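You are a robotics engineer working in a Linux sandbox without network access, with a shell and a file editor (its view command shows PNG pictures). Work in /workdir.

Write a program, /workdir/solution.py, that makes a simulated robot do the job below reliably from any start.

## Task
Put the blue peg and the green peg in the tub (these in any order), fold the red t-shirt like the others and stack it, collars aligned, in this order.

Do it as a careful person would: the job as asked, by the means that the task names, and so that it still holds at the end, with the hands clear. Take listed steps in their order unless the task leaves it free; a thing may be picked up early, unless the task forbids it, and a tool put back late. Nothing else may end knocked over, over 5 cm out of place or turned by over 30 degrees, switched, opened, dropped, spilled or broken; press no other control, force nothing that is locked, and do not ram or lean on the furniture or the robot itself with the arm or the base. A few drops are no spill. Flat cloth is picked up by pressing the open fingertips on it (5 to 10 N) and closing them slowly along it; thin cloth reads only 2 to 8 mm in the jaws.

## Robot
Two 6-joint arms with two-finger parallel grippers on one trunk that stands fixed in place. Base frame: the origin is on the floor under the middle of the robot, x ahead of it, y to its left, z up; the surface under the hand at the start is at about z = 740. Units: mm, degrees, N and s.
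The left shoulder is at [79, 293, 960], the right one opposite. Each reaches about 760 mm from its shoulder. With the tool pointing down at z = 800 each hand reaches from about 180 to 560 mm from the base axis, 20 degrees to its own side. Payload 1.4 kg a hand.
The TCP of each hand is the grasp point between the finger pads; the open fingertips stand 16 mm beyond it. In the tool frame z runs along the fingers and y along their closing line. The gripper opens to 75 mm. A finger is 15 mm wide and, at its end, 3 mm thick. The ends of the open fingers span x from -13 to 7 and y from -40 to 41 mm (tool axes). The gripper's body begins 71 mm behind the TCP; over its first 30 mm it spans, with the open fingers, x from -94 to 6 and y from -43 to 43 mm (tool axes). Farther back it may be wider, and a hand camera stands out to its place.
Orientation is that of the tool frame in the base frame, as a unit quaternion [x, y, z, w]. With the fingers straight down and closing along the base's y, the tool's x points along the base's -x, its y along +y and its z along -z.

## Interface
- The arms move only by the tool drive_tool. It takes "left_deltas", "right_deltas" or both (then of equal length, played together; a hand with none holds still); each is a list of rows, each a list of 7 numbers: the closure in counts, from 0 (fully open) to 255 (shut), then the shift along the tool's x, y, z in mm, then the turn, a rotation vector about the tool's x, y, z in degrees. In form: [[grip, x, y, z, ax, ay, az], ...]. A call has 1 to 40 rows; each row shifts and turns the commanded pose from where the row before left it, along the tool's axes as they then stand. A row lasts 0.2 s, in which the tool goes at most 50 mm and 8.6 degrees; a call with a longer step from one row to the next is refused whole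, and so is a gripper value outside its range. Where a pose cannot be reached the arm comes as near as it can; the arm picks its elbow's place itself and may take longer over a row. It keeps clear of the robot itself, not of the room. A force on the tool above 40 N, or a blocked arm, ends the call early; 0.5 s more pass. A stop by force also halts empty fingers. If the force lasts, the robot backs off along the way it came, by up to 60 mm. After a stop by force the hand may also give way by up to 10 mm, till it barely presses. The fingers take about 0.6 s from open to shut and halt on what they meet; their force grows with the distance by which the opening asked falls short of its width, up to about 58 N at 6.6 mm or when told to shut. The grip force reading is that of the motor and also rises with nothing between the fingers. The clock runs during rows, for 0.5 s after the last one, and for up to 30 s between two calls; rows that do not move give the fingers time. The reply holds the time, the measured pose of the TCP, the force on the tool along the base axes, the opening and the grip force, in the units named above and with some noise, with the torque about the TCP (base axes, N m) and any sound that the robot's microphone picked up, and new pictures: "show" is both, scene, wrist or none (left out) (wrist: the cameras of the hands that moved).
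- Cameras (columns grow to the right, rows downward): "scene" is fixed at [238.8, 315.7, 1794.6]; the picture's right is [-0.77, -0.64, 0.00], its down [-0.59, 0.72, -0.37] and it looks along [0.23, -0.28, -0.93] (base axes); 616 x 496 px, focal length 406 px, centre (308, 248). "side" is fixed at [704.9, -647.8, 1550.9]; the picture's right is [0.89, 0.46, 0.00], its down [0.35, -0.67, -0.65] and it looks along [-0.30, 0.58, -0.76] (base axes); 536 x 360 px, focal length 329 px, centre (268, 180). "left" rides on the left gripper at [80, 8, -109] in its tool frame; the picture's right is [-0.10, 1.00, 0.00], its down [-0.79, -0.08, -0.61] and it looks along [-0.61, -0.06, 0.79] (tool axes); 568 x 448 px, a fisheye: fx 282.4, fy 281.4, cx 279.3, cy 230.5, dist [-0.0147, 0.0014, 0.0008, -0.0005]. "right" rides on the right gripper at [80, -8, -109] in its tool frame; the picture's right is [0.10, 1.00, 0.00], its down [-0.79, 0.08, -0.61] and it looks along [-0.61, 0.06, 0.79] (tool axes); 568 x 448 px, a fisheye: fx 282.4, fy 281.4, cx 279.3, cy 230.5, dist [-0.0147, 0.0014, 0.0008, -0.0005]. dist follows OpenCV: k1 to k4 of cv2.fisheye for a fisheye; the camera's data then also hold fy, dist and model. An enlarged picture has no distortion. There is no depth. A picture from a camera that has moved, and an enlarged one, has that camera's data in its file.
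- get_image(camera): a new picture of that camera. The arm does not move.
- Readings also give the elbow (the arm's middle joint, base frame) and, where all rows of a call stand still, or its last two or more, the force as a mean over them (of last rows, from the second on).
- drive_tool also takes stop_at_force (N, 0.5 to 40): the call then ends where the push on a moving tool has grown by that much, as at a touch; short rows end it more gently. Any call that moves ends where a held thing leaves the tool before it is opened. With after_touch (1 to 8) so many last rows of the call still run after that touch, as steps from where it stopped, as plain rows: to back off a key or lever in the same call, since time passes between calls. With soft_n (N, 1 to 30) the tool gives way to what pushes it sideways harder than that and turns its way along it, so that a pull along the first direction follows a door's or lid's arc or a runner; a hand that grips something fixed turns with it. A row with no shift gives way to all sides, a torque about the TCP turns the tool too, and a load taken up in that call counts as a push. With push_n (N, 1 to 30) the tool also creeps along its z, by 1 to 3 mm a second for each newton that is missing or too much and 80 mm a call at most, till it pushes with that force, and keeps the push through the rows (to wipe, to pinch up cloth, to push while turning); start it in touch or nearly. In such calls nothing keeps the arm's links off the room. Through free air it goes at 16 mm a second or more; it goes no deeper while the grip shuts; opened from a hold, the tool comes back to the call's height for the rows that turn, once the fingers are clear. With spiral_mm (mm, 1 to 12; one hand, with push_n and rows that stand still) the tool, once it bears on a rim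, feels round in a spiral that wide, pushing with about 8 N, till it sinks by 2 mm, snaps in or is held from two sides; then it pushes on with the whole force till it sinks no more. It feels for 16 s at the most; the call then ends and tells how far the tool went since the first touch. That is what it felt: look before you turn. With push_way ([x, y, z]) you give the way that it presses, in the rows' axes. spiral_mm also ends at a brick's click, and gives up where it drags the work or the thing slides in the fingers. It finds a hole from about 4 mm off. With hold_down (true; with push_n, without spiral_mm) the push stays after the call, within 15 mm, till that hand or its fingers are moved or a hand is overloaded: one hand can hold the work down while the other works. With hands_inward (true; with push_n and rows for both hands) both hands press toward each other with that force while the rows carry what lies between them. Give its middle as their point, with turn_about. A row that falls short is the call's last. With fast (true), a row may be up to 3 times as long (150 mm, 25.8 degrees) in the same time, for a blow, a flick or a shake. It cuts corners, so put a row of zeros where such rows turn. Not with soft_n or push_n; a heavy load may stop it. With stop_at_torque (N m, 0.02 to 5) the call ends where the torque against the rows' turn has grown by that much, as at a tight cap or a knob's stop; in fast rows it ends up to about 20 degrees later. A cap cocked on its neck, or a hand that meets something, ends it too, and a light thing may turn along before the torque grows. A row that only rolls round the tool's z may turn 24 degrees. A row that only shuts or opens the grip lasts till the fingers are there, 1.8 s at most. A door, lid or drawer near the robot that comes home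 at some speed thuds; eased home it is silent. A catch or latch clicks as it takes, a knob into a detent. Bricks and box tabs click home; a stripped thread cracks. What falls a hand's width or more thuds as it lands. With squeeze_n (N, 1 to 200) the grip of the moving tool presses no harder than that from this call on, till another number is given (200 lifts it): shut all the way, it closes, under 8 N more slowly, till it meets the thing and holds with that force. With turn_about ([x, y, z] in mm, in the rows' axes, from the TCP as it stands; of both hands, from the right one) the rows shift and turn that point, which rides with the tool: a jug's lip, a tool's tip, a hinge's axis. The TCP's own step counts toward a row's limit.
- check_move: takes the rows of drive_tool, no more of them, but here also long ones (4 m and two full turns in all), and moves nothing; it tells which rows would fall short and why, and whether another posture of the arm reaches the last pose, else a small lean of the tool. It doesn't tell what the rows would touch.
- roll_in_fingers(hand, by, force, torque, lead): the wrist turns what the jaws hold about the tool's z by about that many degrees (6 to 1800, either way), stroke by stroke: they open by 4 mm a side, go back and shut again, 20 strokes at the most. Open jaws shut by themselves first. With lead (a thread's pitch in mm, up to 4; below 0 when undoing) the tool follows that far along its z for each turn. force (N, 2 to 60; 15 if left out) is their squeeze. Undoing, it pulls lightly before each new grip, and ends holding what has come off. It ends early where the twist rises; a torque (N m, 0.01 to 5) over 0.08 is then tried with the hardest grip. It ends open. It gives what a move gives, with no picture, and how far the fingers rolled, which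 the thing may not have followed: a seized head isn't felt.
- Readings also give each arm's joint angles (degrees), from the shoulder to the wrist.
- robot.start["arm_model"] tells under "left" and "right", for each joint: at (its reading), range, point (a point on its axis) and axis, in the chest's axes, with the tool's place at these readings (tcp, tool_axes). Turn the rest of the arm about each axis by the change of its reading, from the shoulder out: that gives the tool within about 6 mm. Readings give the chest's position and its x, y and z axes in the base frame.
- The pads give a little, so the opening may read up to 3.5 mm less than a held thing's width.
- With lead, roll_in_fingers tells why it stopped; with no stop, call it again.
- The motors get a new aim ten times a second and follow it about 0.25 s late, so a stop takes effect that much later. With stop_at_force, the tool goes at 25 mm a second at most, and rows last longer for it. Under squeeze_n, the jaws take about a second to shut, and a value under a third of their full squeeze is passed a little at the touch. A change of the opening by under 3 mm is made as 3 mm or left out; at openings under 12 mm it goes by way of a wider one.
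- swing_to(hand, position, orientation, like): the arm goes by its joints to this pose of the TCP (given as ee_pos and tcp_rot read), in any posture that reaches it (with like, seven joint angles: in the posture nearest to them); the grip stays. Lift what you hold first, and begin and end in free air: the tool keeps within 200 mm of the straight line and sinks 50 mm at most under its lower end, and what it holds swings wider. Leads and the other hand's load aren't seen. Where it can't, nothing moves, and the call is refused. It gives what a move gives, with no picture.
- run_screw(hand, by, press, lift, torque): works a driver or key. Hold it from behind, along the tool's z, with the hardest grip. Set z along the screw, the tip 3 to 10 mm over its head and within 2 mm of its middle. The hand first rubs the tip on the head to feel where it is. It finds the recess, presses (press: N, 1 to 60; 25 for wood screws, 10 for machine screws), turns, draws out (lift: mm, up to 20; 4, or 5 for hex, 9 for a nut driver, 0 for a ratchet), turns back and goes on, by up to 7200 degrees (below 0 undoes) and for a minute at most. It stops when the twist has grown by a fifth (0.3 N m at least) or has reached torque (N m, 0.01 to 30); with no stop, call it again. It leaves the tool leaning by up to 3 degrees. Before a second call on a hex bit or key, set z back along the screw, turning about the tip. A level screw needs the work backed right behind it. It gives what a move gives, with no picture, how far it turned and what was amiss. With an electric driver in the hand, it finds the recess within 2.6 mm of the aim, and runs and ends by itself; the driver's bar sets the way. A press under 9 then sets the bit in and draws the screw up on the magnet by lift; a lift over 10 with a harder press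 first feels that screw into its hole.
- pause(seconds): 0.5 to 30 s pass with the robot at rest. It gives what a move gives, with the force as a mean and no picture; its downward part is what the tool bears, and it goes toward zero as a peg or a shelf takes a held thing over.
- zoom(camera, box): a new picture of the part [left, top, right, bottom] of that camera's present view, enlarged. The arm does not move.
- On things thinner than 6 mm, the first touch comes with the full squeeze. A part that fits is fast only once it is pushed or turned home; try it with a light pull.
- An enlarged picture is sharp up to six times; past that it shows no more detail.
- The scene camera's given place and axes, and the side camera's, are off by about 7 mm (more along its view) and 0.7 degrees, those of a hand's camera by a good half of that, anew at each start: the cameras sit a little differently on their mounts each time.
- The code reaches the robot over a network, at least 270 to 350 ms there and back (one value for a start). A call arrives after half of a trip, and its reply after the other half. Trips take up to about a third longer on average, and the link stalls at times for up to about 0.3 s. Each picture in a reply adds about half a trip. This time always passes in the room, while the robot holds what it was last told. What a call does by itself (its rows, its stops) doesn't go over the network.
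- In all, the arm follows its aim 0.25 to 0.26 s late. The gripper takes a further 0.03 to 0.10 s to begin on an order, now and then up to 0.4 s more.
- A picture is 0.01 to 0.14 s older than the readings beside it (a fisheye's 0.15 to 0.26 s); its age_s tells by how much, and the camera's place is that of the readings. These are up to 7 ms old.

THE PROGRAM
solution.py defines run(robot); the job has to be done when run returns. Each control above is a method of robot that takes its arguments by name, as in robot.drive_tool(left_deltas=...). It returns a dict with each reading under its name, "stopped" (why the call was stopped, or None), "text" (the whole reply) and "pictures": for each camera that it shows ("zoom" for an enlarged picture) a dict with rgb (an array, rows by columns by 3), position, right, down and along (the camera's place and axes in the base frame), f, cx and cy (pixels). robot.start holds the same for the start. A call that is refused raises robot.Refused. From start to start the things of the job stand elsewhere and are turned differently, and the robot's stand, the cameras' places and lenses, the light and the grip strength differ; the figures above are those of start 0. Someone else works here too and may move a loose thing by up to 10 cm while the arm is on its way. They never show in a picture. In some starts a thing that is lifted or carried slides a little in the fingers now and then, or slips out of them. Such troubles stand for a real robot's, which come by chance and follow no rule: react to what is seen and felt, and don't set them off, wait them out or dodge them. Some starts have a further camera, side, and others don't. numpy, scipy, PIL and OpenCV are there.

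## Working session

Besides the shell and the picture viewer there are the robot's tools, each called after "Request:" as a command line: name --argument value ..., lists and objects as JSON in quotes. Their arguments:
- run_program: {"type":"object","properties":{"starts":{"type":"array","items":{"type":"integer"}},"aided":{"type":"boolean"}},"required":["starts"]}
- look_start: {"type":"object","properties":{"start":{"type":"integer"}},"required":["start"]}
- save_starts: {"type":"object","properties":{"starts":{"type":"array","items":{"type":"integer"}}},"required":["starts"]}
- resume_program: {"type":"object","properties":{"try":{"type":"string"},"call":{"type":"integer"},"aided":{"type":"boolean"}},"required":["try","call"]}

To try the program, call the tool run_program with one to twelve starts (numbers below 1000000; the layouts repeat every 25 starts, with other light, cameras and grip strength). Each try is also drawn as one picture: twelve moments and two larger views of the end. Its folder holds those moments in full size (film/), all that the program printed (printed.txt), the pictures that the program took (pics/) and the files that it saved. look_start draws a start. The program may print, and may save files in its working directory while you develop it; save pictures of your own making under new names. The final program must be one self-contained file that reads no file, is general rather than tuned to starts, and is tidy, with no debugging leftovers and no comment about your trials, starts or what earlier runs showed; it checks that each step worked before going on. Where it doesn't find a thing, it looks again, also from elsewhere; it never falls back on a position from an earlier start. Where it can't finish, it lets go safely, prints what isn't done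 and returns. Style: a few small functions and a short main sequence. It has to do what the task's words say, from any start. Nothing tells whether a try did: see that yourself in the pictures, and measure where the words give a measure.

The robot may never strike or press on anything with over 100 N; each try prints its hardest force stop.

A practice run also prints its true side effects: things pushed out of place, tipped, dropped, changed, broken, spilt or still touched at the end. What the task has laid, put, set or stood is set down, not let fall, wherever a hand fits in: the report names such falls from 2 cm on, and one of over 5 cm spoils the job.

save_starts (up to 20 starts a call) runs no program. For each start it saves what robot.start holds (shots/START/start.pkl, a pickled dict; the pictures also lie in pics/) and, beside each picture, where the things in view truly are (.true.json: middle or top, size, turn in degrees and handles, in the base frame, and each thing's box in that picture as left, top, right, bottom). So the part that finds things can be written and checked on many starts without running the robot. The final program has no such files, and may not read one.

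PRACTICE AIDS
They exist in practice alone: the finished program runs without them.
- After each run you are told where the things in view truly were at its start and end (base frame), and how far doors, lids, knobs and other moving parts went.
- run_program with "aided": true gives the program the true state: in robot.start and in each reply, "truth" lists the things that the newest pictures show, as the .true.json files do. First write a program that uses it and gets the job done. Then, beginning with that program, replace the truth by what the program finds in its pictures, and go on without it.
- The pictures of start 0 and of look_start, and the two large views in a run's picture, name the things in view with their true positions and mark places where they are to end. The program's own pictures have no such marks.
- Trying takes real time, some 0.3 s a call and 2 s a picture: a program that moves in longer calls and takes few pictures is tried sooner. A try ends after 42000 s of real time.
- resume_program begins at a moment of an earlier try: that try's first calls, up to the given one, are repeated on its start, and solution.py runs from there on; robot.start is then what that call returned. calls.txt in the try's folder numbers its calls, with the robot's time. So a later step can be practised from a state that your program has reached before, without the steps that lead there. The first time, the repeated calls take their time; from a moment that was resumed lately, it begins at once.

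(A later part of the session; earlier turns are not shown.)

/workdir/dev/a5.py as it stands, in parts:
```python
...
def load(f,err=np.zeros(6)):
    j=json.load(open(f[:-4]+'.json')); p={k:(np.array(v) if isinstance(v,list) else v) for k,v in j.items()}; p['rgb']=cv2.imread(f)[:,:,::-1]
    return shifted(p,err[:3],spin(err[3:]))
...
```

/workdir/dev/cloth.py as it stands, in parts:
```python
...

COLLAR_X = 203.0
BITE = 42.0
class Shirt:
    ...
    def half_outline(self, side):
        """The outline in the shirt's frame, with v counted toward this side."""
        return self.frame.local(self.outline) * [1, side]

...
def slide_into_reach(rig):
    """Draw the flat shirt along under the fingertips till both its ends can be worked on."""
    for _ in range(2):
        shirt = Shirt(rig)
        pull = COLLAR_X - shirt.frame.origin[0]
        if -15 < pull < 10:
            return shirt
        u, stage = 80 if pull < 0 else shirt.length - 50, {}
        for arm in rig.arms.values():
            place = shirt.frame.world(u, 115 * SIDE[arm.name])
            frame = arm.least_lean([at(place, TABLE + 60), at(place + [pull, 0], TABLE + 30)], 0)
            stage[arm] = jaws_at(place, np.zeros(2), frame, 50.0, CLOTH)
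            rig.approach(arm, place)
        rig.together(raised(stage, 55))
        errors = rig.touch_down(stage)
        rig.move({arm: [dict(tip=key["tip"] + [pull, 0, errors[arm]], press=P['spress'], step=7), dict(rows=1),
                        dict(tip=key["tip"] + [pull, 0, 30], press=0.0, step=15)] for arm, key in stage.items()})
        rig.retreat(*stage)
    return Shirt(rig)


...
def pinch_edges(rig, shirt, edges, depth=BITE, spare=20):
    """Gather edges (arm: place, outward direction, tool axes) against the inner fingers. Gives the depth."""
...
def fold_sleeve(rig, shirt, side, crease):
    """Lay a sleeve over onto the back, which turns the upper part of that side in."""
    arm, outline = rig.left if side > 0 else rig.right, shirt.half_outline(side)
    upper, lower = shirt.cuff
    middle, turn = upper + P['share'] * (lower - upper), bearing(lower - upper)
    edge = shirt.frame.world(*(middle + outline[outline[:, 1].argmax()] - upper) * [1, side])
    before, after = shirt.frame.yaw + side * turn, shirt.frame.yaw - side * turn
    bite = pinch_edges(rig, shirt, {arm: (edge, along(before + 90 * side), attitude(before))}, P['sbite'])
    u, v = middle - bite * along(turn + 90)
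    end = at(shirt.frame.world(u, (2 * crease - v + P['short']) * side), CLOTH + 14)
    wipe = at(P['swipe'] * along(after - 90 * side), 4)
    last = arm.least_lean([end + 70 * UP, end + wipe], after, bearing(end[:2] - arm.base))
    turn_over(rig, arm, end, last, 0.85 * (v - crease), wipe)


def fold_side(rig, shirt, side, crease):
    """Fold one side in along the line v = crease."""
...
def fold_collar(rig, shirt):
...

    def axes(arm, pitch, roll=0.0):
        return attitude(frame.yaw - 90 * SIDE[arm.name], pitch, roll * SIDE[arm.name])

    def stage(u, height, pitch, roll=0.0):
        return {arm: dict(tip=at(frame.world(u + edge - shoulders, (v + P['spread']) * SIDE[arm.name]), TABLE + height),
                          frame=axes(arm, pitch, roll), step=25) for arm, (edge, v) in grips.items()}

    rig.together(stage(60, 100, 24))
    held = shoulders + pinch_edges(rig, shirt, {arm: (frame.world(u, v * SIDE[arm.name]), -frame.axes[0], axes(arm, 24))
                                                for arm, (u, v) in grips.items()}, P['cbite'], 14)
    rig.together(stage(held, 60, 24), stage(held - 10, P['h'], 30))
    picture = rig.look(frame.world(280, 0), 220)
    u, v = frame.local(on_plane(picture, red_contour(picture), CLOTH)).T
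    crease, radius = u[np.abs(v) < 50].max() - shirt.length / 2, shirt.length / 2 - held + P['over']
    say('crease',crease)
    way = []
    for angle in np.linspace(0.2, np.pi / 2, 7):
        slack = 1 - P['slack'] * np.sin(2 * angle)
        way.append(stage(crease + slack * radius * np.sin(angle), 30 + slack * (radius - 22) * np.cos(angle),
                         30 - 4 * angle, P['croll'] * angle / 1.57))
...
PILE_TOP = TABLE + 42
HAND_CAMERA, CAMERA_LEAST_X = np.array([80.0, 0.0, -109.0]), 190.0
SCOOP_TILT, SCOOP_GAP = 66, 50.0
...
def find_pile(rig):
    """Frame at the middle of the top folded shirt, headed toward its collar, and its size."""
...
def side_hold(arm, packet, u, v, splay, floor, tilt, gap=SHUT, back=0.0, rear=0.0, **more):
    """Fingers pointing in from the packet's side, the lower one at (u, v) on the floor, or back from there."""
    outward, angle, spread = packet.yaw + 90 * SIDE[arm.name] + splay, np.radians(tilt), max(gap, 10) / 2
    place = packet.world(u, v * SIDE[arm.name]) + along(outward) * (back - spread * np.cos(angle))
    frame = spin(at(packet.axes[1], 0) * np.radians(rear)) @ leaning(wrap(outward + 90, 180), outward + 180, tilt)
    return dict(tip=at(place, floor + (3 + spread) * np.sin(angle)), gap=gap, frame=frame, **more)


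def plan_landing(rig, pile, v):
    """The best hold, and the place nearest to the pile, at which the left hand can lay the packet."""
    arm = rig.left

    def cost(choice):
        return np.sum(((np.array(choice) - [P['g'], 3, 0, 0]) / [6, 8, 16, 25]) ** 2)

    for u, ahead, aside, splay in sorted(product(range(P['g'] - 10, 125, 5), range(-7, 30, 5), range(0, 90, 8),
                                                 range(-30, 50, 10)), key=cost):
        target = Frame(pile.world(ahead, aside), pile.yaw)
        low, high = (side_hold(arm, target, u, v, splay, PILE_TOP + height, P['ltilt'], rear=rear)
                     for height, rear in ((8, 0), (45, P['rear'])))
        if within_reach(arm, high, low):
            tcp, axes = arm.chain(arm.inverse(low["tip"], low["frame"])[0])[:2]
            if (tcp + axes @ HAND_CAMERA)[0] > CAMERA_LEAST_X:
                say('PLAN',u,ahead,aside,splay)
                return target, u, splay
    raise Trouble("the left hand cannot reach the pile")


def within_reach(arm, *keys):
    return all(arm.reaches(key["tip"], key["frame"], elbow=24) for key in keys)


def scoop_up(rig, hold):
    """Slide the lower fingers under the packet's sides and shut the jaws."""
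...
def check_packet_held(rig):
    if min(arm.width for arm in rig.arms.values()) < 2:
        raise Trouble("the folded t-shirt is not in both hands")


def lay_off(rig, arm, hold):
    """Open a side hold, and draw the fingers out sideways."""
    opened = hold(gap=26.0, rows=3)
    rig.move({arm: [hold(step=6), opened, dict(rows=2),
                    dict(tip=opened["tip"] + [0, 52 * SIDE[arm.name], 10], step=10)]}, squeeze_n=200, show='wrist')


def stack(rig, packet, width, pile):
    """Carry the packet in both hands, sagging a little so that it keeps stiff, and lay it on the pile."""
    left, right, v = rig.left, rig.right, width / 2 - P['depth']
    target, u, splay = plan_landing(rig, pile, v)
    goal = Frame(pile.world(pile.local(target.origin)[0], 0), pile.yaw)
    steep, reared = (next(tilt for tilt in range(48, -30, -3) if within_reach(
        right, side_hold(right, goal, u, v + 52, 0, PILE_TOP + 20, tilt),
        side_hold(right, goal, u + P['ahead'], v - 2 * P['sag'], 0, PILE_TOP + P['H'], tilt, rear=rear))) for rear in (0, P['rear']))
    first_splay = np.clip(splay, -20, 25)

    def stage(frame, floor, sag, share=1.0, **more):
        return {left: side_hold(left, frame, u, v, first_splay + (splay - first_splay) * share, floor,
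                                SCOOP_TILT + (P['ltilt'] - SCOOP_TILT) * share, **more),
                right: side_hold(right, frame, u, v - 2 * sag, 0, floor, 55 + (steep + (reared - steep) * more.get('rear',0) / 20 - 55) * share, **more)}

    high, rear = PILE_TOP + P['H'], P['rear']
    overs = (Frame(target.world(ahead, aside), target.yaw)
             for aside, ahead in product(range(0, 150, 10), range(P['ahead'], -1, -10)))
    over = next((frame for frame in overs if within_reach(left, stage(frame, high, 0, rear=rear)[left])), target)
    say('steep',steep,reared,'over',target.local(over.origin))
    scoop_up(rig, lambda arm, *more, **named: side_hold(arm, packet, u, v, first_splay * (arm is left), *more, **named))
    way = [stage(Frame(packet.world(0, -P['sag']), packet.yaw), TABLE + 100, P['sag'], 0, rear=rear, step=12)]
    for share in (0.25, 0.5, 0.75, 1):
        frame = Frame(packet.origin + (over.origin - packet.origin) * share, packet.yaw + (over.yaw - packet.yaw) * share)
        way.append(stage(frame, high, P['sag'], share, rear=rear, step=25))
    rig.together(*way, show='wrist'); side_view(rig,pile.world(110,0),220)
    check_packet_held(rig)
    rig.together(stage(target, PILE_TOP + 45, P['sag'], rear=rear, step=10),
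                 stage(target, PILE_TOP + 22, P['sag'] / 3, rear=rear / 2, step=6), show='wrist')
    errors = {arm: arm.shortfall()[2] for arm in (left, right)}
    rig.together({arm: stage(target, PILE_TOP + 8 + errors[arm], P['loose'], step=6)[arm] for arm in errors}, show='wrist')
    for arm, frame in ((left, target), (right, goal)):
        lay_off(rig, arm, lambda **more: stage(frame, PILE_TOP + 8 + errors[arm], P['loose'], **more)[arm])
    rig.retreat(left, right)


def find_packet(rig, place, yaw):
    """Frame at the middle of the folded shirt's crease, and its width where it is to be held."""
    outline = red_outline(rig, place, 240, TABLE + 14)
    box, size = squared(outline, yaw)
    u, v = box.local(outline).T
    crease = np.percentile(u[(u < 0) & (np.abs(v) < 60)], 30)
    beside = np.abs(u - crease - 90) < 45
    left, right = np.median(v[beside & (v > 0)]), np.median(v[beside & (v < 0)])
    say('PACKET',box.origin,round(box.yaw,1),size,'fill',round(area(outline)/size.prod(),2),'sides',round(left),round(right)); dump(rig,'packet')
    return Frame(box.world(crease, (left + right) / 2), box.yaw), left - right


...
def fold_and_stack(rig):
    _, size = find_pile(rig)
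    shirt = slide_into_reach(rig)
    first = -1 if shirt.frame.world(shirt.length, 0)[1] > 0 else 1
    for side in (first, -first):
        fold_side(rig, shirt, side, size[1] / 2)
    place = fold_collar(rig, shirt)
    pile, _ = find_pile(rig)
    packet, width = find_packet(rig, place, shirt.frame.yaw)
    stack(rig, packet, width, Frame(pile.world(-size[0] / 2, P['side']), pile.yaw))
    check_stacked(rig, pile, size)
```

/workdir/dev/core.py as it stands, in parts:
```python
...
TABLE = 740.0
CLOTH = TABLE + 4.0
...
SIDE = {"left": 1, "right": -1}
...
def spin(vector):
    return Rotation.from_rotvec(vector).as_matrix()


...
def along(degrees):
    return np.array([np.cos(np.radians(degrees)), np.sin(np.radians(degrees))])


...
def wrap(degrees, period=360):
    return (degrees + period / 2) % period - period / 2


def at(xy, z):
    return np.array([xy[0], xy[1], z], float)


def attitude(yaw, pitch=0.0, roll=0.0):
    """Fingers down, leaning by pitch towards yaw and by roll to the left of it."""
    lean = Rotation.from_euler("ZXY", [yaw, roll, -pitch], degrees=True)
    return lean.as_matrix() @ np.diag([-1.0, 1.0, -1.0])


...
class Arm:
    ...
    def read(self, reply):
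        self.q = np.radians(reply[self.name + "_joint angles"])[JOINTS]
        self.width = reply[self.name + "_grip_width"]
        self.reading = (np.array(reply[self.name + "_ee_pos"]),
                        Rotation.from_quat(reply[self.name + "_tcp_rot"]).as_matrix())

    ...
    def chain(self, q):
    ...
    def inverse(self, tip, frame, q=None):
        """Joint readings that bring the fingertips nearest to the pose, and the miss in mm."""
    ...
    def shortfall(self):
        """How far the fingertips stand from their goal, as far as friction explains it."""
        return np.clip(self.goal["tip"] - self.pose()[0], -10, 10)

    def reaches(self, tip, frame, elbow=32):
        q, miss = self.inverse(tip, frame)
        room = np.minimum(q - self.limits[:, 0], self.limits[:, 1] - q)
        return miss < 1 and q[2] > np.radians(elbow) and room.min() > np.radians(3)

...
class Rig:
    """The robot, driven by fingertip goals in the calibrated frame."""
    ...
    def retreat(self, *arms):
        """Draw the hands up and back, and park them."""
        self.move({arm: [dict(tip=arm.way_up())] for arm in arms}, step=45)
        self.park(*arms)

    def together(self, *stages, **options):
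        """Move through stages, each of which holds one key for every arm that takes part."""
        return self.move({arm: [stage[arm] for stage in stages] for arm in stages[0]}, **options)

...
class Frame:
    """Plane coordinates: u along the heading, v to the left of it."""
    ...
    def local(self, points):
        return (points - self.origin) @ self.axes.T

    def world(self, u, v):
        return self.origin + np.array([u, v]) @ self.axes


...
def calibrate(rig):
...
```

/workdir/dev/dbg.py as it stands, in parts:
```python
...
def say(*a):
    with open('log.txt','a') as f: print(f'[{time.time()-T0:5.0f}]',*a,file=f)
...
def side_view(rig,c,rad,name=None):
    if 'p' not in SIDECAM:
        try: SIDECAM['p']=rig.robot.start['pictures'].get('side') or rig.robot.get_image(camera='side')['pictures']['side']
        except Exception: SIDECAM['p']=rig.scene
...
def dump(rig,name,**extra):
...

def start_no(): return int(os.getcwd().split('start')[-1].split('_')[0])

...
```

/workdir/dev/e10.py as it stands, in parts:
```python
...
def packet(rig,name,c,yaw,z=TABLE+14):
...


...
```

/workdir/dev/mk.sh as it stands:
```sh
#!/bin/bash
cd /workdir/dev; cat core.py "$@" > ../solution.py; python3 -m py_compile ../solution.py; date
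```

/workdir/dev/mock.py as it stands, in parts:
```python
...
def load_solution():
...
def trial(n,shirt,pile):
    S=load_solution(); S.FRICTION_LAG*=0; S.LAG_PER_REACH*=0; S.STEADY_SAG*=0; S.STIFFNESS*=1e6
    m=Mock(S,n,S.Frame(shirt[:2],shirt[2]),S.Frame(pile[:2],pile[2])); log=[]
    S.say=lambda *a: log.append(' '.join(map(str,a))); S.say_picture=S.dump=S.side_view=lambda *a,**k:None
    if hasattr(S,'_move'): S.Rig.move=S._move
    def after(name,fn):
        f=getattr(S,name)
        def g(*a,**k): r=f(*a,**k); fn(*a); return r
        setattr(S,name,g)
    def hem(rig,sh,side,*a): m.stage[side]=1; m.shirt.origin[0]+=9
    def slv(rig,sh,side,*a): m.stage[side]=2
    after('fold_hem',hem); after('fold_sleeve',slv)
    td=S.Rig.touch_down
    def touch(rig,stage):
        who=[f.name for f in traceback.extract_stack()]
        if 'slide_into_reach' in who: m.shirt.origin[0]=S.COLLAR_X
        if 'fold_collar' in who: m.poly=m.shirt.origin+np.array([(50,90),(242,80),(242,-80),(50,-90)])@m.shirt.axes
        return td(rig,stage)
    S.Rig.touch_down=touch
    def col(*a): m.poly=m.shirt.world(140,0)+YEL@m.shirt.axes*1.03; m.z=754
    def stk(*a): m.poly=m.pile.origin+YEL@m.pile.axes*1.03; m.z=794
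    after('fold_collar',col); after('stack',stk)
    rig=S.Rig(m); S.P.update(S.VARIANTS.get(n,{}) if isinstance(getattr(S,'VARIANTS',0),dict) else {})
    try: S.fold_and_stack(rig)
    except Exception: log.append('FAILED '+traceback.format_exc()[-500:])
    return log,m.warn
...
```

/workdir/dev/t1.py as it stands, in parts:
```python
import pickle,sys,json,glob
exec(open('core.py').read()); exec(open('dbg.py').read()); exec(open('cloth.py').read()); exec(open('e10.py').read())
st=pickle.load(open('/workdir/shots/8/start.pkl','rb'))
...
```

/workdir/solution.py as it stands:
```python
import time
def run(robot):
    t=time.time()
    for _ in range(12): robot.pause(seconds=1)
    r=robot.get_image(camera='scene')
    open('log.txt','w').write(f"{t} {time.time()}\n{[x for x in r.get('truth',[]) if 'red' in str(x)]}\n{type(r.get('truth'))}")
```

```bash
cd /workdir/dev; cp cloth.py cloth_v3.py; python3 - <<'E'
s=open('cloth.py').read()
def rep(a,b):
    global s
    assert s.count(a)==1,(s.count(a),a)
    s=s.replace(a,b)
rep("""    end = at(shirt.frame.world(u, (2 * crease - v + P['short']) * side), CLOTH + 14)
""","""    short = P['short1'] if shirt.half_outline(-side)[:, 1].max() > shirt.half else P['short2']
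    end = at(shirt.frame.world(u, (2 * crease - v + short) * side), CLOTH + 14)
""")
rep("""    def axes(arm, pitch, roll=0.0):
        return attitude(frame.yaw - 90 * SIDE[arm.name], pitch, roll * SIDE[arm.name])
""","""    def axes(arm, pitch, roll=0.0, toe=0.0):
        return attitude(frame.yaw - (90 + toe) * SIDE[arm.name], pitch, roll * SIDE[arm.name])
""")
rep("""    held = shoulders + pinch_edges(rig, shirt, {arm: (frame.world(u, v * SIDE[arm.name]), -frame.axes[0], axes(arm, 24))
                                                for arm, (u, v) in grips.items()}, P['cbite'], 14)
""","""    held = shoulders + pinch_edges(rig, shirt, {
        arm: (frame.world(u, v * SIDE[arm.name]), -along(frame.yaw - P['toe'] * SIDE[arm.name]), axes(arm, 24, toe=P['toe']))
        for arm, (u, v) in grips.items()}, P['cbite'], 14)
""")
rep("""        pull = COLLAR_X - shirt.frame.origin[0]
        if -15 < pull < 10:""","""        pull = COLLAR_X + abs(shirt.frame.yaw) - shirt.frame.origin[0]
        if -12 < pull < 10:""")
rep("COLLAR_X = 203.0","COLLAR_X = 199.0")
a=s.index("def stack(rig"); b=s.index("def find_packet")
s=s[:a]+'''def stack(rig, packet, width, pile):
    """Carry the packet in both hands, and lay it on the pile backward, which draws its hanging collar end out."""
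    left, right, v = rig.left, rig.right, width / 2 - P['depth']
    target, u, splay = plan_landing(rig, pile, v)
    goal = Frame(pile.world(pile.local(target.origin)[0], 0), pile.yaw)
    first_splay = np.clip(splay, -20, 25)

    def holds(frame, floor, sag, share=1.0, rear=0.0, **more):
        def right_hold(tilt, v=v - 2 * sag):
            return side_hold(right, frame, u, v, 0, floor, tilt, rear=rear * P['rshare'], **more)

        tilt = next((tilt for tilt in range(int(55 - 10 * share), -30, -3)
                     if within_reach(right, right_hold(tilt), right_hold(tilt, v + 60 * (sag < 2)))), 0)
        return {right: right_hold(tilt), left: side_hold(left, frame, u, v, first_splay + (splay - first_splay) * share,
                                                         floor, SCOOP_TILT + (P['ltilt'] - SCOOP_TILT) * share, rear=rear, **more)}

    def between(a, b, share):
        return Frame(a.origin + (b.origin - a.origin) * share, a.yaw + (b.yaw - a.yaw) * share)

    high, rear, sag = PILE_TOP + P['H'], P['rear'], P['sag']
    overs = (Frame(target.world(ahead, aside), target.yaw)
             for ahead in range(P['sweep'], 0, -10) for aside in range(0, ahead, 5))
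    over = next((frame for frame in overs if within_reach(left, holds(frame, high, 0, rear=rear)[left])), target)
    say('PLAN over',target.local(over.origin),[round(np.degrees(np.arccos(-holds(f,PILE_TOP+h,g,rear=r)[right]['frame'][2,2]))) for f,h,g,r in ((over,P['H'],sag,rear),(target,P['low'],sag,rear),(target,8,1,0))])
    scoop_up(rig, lambda arm, *more, **named: side_hold(arm, packet, u, v, first_splay * (arm is left), *more, **named))
    rig.together(holds(Frame(packet.world(0, -sag), packet.yaw), TABLE + 120, sag, 0, step=12),
                 *[holds(between(packet, over, share), high, sag, share, rear * share, step=25)
                   for share in (0.25, 0.5, 0.75, 1)], show='wrist'); side_view(rig,pile.world(110,0),220)
    check_packet_held(rig)
    rig.together(holds(between(over, target, 0.1), high - 25, sag, rear=rear, step=12),
                 holds(between(over, target, 0.75), PILE_TOP + P['low'] + 5, sag, rear=rear, step=10),
                 holds(target, PILE_TOP + P['low'], sag, rear=rear, step=10), show='wrist'); side_view(rig,pile.world(110,0),220)
    rig.together(holds(target, PILE_TOP + 22, max(2, sag / 3), rear=rear / 3, step=6))
    errors = {arm: arm.shortfall()[2] for arm in (left, right)}
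    rig.together({arm: holds(target, PILE_TOP + 8 + errors[arm], P['loose'], step=6)[arm] for arm in errors}, show='wrist')
    for arm, frame in ((left, target), (right, goal)):
        lay_off(rig, arm, lambda **more: holds(frame, PILE_TOP + 8 + errors[arm], P['loose'], **more)[arm])
    rig.retreat(left, right)


'''+s[b:]
rep("[P['g'], 3, 0, 0]","[P['g'], 8, 0, 0]")
rep("range(-7, 30, 5)","range(-2, 30, 5)")
rep("range(P['g'] - 10, 125, 5)","range(P['g'] - 10, 135, 5)")
rep("for height, rear in ((8, 0), (45, P['rear'])))","for height, rear in ((8, 0), (P['low'], P['rear'])))")
rep("""    pile, _ = find_pile(rig)
    packet, width""","""    pile, _ = find_pile(rig); truth(rig,'packet')
    packet, width""")
rep("""    for side in (first, -first):
        fold_side(rig, shirt, side, size[1] / 2)
""","""    for side in (first, -first):
        fold_side(rig, shirt, side, size[1] / 2)
    truth(rig,'strip')
""")
open('cloth.py','w').write(s)
d=open('dbg.py').read()
d=d.replace("def start_no()","""TRUE={}
def truth(rig,tag):
    r=rig.robot.get_image(camera='scene'); TRUE.update({t['name']:t for t in r.get('truth') or []})
    if tag=='start' or 'red t-shirt' not in TRUE: return
    t=TRUE['red t-shirt']; y=TRUE.get('folded yellow t-shirt'); c=np.array(t.get('own_corners',t['corners'])); nk=np.array(t['neck']); m=np.array(t['centre'])
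    f=Frame(y['centre'][:2],wrap(y['yaw']+90,180)) if tag=='final' and y else Frame(m[:2],0); z=782 if tag=='final' else 740
    I=lambda p:' '.join('(%d %d %d)'%(*f.local(q[:2]),q[2]-z) for q in np.atleast_2d(p))
    say('TRUTH',tag,'top',t['top_z']-z,'mid',I(m),'neck',I(nk),'hem',I(c[:2]),'slv',I(c[2:]),{k:v for k,v in t.items() if k not in('name','centre','corners','own_corners','neck','top_z','box','lies_open')} or '')
def start_no()""")
open('dbg.py','w').write(d)
m=open('mock.py').read()
m=m.replace("S.say_picture=S.dump=S.side_view=","S.truth=S.say_picture=S.dump=S.side_view=")
open('mock.py','w').write(m)
E
cat > e16.py <<'E'

P=dict(spress=3.,back=50,more=-3,wipe=45,wdir=90,wrise=8,rise=55,short1=8,short2=-6,margin=15,spread=6,h=275,over=40,croll=-10,toe=10,
       depth=37,ltilt=74,H=125,low=35,sag=10,sweep=80,loose=1,side=-6,g=100,rear=25,rshare=1.0,share=0.3,sbite=42,swipe=55,cbite=34,slack=0.15,cwipe=0)
VARIANTS={0:dict(),
 1:dict(slack=.05,g=90,rear=20,sag=4,back=58),
 2:dict(slack=.28,g=110,rear=30,sweep=60),
 3:dict(sbite=36,swipe=50,g=90,rshare=.5,back=42),
 4:dict(slack=.05,margin=24,g=110,rear=30,sag=4),
 5:dict(margin=24,g=90,sweep=100,wrise=14),
 6:dict(sbite=36,swipe=50,slack=.05,back=58),
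 7:dict(slack=.28,margin=24,sag=4,rshare=.5),
 8:dict(slack=.05,back=42,rshare=0,sag=16),
 9:dict(sbite=36,swipe=50,margin=24,g=110,rear=30,rshare=.5),
 10:dict(slack=.28,g=90,rear=15,back=42),
 12:dict(slack=.15,sag=4,sweep=60)}
def experiment(robot):
    rig=Rig(robot); P.update(VARIANTS[start_no()%25]); say(VARIANTS[start_no()%25])
    say('fit',calibrate(rig)); dump(rig,'cal'); truth(rig,'start')
    try: fold_and_stack(rig)
    finally: side_view(rig,[320,-410],220); truth(rig,'final')
E
./mk.sh dbg.py pegs.py cloth.py e16.py; time python3 mock.py 'PLAN|FAILED'
```

```text
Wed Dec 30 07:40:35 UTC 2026
== 0 
   PLAN 100 8 0 0
   PLAN over [80. 20.] [25, 28, 33]
   FAILED arm] for stage in stages] for arm in stages[0]}, **options)
           ~~~~~~~~~^^^^^^^^^^^^^^^^^^^^^^^^^^^^^^^^^^^^^^^^^^^^^^^^^^^^^^^^^^^^^^^^^^^^^^^^^
  File "/workdir/solution.py", line 210, in move
    poses = {arm: arm.commands(goals[arm]) for arm in routes}
                  ~~~~~~~~~~~~^^^^^^^^^^^^
  File "/workdir/solution.py", line 164, in commands
    raise Trouble(f"the {self.name} hand cannot reach {goal['tip'].round()}")
sol.Trouble: the right hand cannot reach [ 393. -300.  908.]

== 1 
   PLAN 90 8 0 -10
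   PLAN over [80. 35.] [21, 38, 39]
== 2 {"left tip ['pinch_edges', 'touch_down']", "left tip ['fold_collar', 'pinch_edges']"}
   PLAN 110 8 0 0
   PLAN over [60. -0.] [30, 33, 39]
   FAILED arm] for stage in stages] for arm in stages[0]}, **options)
           ~~~~~~~~~^^^^^^^^^^^^^^^^^^^^^^^^^^^^^^^^^^^^^^^^^^^^^^^^^^^^^^^^^^^^^^^^^^^^^^^^^
  File "/workdir/solution.py", line 210, in move
    poses = {arm: arm.commands(goals[arm]) for arm in routes}
                  ~~~~~~~~~~~~^^^^^^^^^^^^
  File "/workdir/solution.py", line 164, in commands
    raise Trouble(f"the {self.name} hand cannot reach {goal['tip'].round()}")
sol.Trouble: the right hand cannot reach [ 362. -353.  907.]

== 3 
   PLAN 90 8 0 0
   PLAN over [80.  0.] [14, 27, 24]
== 4 {"left tip ['pinch_edges', 'touch_down']", "left tip ['fold_collar', 'pinch_edges']"}
   PLAN 110 8 0 -10
   PLAN over [80. -0.] [30, 36, 42]
   FAILED arm] for stage in stages] for arm in stages[0]}, **options)
           ~~~~~~~~~^^^^^^^^^^^^^^^^^^^^^^^^^^^^^^^^^^^^^^^^^^^^^^^^^^^^^^^^^^^^^^^^^^^^^^^^^
  File "/workdir/solution.py", line 210, in move
    poses = {arm: arm.commands(goals[arm]) for arm in routes}
                  ~~~~~~~~~~~~^^^^^^^^^^^^
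  File "/workdir/solution.py", line 164, in commands
    raise Trouble(f"the {self.name} hand cannot reach {goal['tip'].round()}")
sol.Trouble: the right hand cannot reach [ 372. -249.  909.]

== 5 {"left tip ['pinch_edges', 'touch_down']", "left tip ['fold_collar', 'pinch_edges']"}
   PLAN 90 8 0 -10
   PLAN over [100.   0.] [25, 50, 45]
   FAILED arm] for stage in stages] for arm in stages[0]}, **options)
           ~~~~~~~~~^^^^^^^^^^^^^^^^^^^^^^^^^^^^^^^^^^^^^^^^^^^^^^^^^^^^^^^^^^^^^^^^^^^^^^^^^
  File "/workdir/solution.py", line 210, in move
    poses = {arm: arm.commands(goals[arm]) for arm in routes}
                  ~~~~~~~~~~~~^^^^^^^^^^^^
  File "/workdir/solution.py", line 164, in commands
    raise Trouble(f"the {self.name} hand cannot reach {goal['tip'].round()}")
sol.Trouble: the right hand cannot reach [ 353. -350.  907.]

== 6 
   PLAN 95 -2 32 40
   PLAN over [0. 0.] [25, 30, 45]
   FAILED arm] for stage in stages] for arm in stages[0]}, **options)
           ~~~~~~~~~^^^^^^^^^^^^^^^^^^^^^^^^^^^^^^^^^^^^^^^^^^^^^^^^^^^^^^^^^^^^^^^^^^^^^^^^^
  File "/workdir/solution.py", line 210, in move
    poses = {arm: arm.commands(goals[arm]) for arm in routes}
                  ~~~~~~~~~~~~^^^^^^^^^^^^
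  File "/workdir/solution.py", line 164, in commands
    raise Trouble(f"the {self.name} hand cannot reach {goal['tip'].round()}")
sol.Trouble: the right hand cannot reach [ 326. -437.  908.]

== 7 
   PLAN 100 8 0 0
   PLAN over [80. 15.] [14, 38, 39]
== 8 
   PLAN 100 13 0 -10
   PLAN over [80. 15.] [15, 33, 27]
== 9 
   PLAN 110 8 0 20
   PLAN over [80. 50.] [21, 28, 30]
== 10 {"left tip ['pinch_edges', 'touch_down']", "left tip ['fold_collar', 'pinch_edges']"}
   PLAN 90 8 0 0
   PLAN over [80. 25.] [19, 26, 27]
== 11 
   PLAN 100 8 0 0
   PLAN over [80. -0.] [25, 29, 33]
   FAILED arm] for stage in stages] for arm in stages[0]}, **options)
           ~~~~~~~~~^^^^^^^^^^^^^^^^^^^^^^^^^^^^^^^^^^^^^^^^^^^^^^^^^^^^^^^^^^^^^^^^^^^^^^^^^
  File "/workdir/solution.py", line 210, in move
    poses = {arm: arm.commands(goals[arm]) for arm in routes}
                  ~~~~~~~~~~~~^^^^^^^^^^^^
  File "/workdir/solution.py", line 164, in commands
    raise Trouble(f"the {self.name} hand cannot reach {goal['tip'].round()}")
sol.Trouble: the right hand cannot reach [ 388. -293.  908.]

== 12 
   PLAN 110 28 32 -20
   PLAN over [60.  0.] [26, 29, 24]
real	0m59.255s
user	0m58.896s
sys	0m0.488s
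```

```bash
cd /workdir/dev; cat > c1.py <<'E'
import mock,pickle,numpy as np
S=mock.load_solution(); st=pickle.load(open('/workdir/shots/0/start.pkl','rb')); R=S.Arm('right',st); print(np.degrees(R.limits).round().tolist())
def best(fr,u,z,splay,rear):
    return next((t for t in range(66,-31,-6) if S.within_reach(R,S.side_hold(R,fr,u,45,splay,z,t,rear=rear))),None)
for name,xy,yaw in (('pick',(280,0),3),('mid',(270,-150),3),('mid2',(270,-250),3),('over',(300,-400),4),('land',(228,-408),4),('near',(165,-335),-2),('neg',(245,-425),-20),('pos',(200,-520),23)):
    fr=S.Frame(xy,yaw)
    for z in (800,907):
        print(name,z,{sp:[best(fr,100,z,sp,r) for r in (0,12,25)] for sp in (0,-20,-35,20)})
E
python3 c1.py
```

```text
[[-148.0, 173.0], [-88.0, 118.0], [18.0, 175.0], [-88.0, 88.0], [2.0, 178.0], [-118.0, 118.0]]
pick 800 {0: [66, 66, 66], -20: [66, 66, 66], -35: [66, 66, 66], 20: [66, 66, None]}
pick 907 {0: [66, 66, 66], -20: [66, 66, 66], -35: [66, 66, 66], 20: [66, None, None]}
mid 800 {0: [66, 66, 66], -20: [66, 66, 66], -35: [66, 66, 66], 20: [60, 48, 18]}
mid 907 {0: [66, 66, None], -20: [66, 66, 66], -35: [66, 66, 66], 20: [42, 12, None]}
mid2 800 {0: [66, 60, 42], -20: [66, 66, 66], -35: [66, 66, 66], 20: [48, 36, 12]}
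mid2 907 {0: [48, 30, None], -20: [66, 66, 66], -35: [66, 66, 66], 20: [30, 6, -30]}
over 800 {0: [36, 18, -6], -20: [54, 42, None], -35: [66, 66, 66], 20: [24, 12, 0]}
over 907 {0: [18, -6, None], -20: [36, None, None], -35: [60, 54, None], 20: [12, -6, -18]}
land 800 {0: [42, 36, 18], -20: [54, 54, 42], -35: [66, 66, 66], 20: [36, 24, 12]}
land 907 {0: [24, 12, -12], -20: [36, 24, None], -35: [54, 54, None], 20: [18, 6, -6]}
near 800 {0: [60, 60, 54], -20: [66, 66, 66], -35: [66, 66, 66], 20: [54, 48, 36]}
near 907 {0: [42, 30, 12], -20: [54, 54, 42], -35: [66, 66, 66], 20: [30, 18, 6]}
neg 800 {0: [48, 36, 12], -20: [66, 66, 60], -35: [66, 66, 66], 20: [36, 24, 6]}
neg 907 {0: [30, 6, None], -20: [54, 36, None], -35: [66, 66, 66], 20: [18, 0, -18]}
pos 800 {0: [30, 24, 18], -20: [36, 30, 24], -35: [42, 36, 36], 20: [30, 24, 18]}
pos 907 {0: [12, 6, 0], -20: [18, 12, 0], -35: [18, 12, 0], 20: [12, 6, 0]}
```

```bash
cd /workdir/dev; python3 - <<'E'
s=open('cloth.py').read()
def rep(a,b):
    global s
    assert s.count(a)==1,(s.count(a),a)
    s=s.replace(a,b)
rep("""        def right_hold(tilt, v=v - 2 * sag):
            return side_hold(right, frame, u, v, 0, floor, tilt, rear=rear * P['rshare'], **more)

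        tilt = next((tilt for tilt in range(int(55 - 10 * share), -30, -3)
                     if within_reach(right, right_hold(tilt), right_hold(tilt, v + 60 * (sag < 2)))), 0)
        return {right: right_hold(tilt), left:""","""        def right_hold(tilt, out=0, **more):
            return side_hold(right, frame, u, v - 2 * sag + out, P['rsplay'], floor, tilt, rear=rear * P['rshare'] * tilt / 50, **more)

        tilt = next((tilt for tilt in range(int(58 - 8 * share), 0, -3)
                     if within_reach(right, right_hold(tilt), right_hold(tilt, 55 * (sag < 2)))), 0)
        return {right: right_hold(tilt, **more), left:""")
rep("""        if within_reach(arm, high, low):
            tcp, axes = arm.chain(arm.inverse(low["tip"], low["frame"])[0])[:2]
            if (tcp + axes @ HAND_CAMERA)[0] > CAMERA_LEAST_X:
                say('PLAN',u,ahead,aside,splay)
                return target, u, splay
""","""        if within_reach(arm, high, low):
            say('PLAN',u,ahead,aside,splay)
            return target, u, splay
""")
rep("""    return all(arm.reaches(key["tip"], key["frame"], elbow=24) for key in keys)
""","""    def clear(key):
        tcp, axes = arm.chain(arm.inverse(key["tip"], key["frame"])[0])[:2]
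        x, _, z = tcp + axes @ HAND_CAMERA
        return x > CAMERA_LEAST_X or z > CAMERA_LEAST_Z

    return all(arm.reaches(key["tip"], key["frame"], elbow=24) and clear(key) for key in keys)
""")
rep("HAND_CAMERA, CAMERA_LEAST_X = np.array([80.0, 0.0, -109.0]), 190.0","HAND_CAMERA, CAMERA_LEAST_X, CAMERA_LEAST_Z = np.array([80.0, 0.0, -109.0]), 190.0, 895.0")
rep("first_splay * (arm is left), *more","first_splay if arm is left else P['rsplay'], *more")
rep("place = packet.world(u, v * SIDE[arm.name]) + along(outward) * (back - spread * np.cos(angle))",
    "place = packet.world(u, v * SIDE[arm.name]) + along(outward) * (back / np.cos(np.radians(splay)) - spread * np.cos(angle))")
open('cloth.py','w').write(s)
e=open('e16.py').read()
e=e.replace("rshare=1.0,","rshare=.6,rsplay=-20,").replace("3:dict(sbite=36,swipe=50,g=90,rshare=.5,","3:dict(sbite=36,swipe=50,g=90,rsplay=-30,").replace("sag=4,rshare=.5)","sag=4,rsplay=0)").replace("rear=30,rshare=.5)","rear=30,rsplay=-30)").replace("5:dict(","5:dict(rsplay=0,")
open('e16.py','w').write(e)
E
./mk.sh dbg.py pegs.py cloth.py e16.py; time python3 mock.py 'PLAN|FAILED' | grep -v '^ *\(File\|~\|poses\|raise\)' | cut -c1-200
```

```text
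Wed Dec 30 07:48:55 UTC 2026
== 0 
   PLAN 100 8 0 0
   PLAN over [80. 20.] [19, 46, 44]
== 1 
   PLAN 90 8 0 -10
   PLAN over [80. 35.] [33, 47, 35]
== 2 {"left tip ['pinch_edges', 'touch_down']", "left tip ['fold_collar', 'pinch_edges']"}
   PLAN 110 8 0 0
   PLAN over [60. -0.] [24, 46, 50]
== 3 
   PLAN 90 8 0 0
   PLAN over [80.  0.] [15, 41, 38]
== 4 {"left tip ['pinch_edges', 'touch_down']", "left tip ['fold_collar', 'pinch_edges']"}
   PLAN 110 8 0 -10
   PLAN over [80. -0.] [24, 46, 50]
== 5 {"left tip ['pinch_edges', 'touch_down']", "left tip ['fold_collar', 'pinch_edges']"}
   PLAN 90 8 0 -10
   PLAN over [100.   0.] [27, 52, 35]
== 6 
   PLAN 95 -2 32 40
   PLAN over [0. 0.] [46, 46, 38]
   FAILED [arm] for stage in stages] for arm in stages[0]}, **options)
sol.Trouble: the left hand cannot reach [ 354. -383.  915.]

== 7 
   PLAN 100 8 0 0
   PLAN over [80. 15.] [15, 39, 38]
== 8 
   PLAN 100 13 0 -10
   PLAN over [80. 15.] [29, 47, 32]
== 9 
   PLAN 110 8 0 20
   PLAN over [80. 50.] [30, 43, 47]
== 10 {"left tip ['pinch_edges', 'touch_down']", "left tip ['fold_collar', 'pinch_edges']"}
   PLAN 90 8 0 0
   PLAN over [80. 25.] [22, 45, 38]
== 11 
   PLAN 100 8 0 0
   PLAN over [80. -0.] [16, 44, 41]
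== 12 
   PLAN 110 28 32 -20
   PLAN over [60.  0.] [13, 30, 26]
real	0m53.643s
user	0m53.420s
sys	0m0.536s
```

```bash
cd /workdir/dev; python3 - <<'E'
s=open('cloth.py').read()
def rep(a,b):
    global s
    assert s.count(a)==1,(s.count(a),a)
    s=s.replace(a,b)
rep("spin(at(packet.axes[1], 0) * np.radians(rear))","spin(at(along(outward), 0) * np.radians(rear * SIDE[arm.name]))")
rep("for aside in range(0, ahead, 5))","for aside in range(0, ahead + 30, 5))")
open('cloth.py','w').write(s)
E
./mk.sh dbg.py pegs.py cloth.py e16.py; (for l in "0 1 2" "3 4 5" "6 7 8" "9 10 12"; do python3 mock.py 'PLAN|FAILED' $l > /tmp/m_${l// /}.txt & done; wait); cat /tmp/m_012.txt /tmp/m_345.txt /tmp/m_678.txt /tmp/m_91012.txt | grep -v '^ *\(File\|~\|poses\|raise\)' | cut -c1-200; nproc
```

```text
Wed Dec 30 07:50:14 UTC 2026
== 0 
   PLAN 100 8 0 0
   PLAN over [80. 20.] [21, 46, 44]
== 1 
   PLAN 90 8 0 -10
   PLAN over [80. 45.] [36, 51, 35]
== 2 {"left tip ['fold_collar', 'pinch_edges']", "left tip ['pinch_edges', 'touch_down']"}
   PLAN 110 8 0 0
   PLAN over [60. -0.] [24, 49, 50]
== 3 
   PLAN 90 8 0 0
   PLAN over [80.  0.] [15, 42, 38]
== 4 {"left tip ['fold_collar', 'pinch_edges']", "left tip ['pinch_edges', 'touch_down']"}
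   PLAN 110 8 0 -10
   PLAN over [80. -0.] [24, 52, 50]
== 5 {"left tip ['fold_collar', 'pinch_edges']", "left tip ['pinch_edges', 'touch_down']"}
   PLAN 90 8 0 -10
   PLAN over [100.   0.] [27, 52, 35]
== 6 
   PLAN 95 3 8 40
   PLAN over [ 80. 100.] [52, 52, 35]
== 7 
   PLAN 100 8 0 0
   PLAN over [80. 15.] [15, 39, 38]
== 8 
   PLAN 100 13 0 -10
   PLAN over [80. 20.] [29, 47, 32]
== 9 
   PLAN 110 8 8 10
   PLAN over [80. 50.] [34, 49, 50]
== 10 {"left tip ['fold_collar', 'pinch_edges']", "left tip ['pinch_edges', 'touch_down']"}
   PLAN 90 8 0 0
   PLAN over [80. 25.] [20, 45, 38]
== 12 
   PLAN 110 28 32 -20
   PLAN over [60.  0.] [11, 30, 26]
2
```

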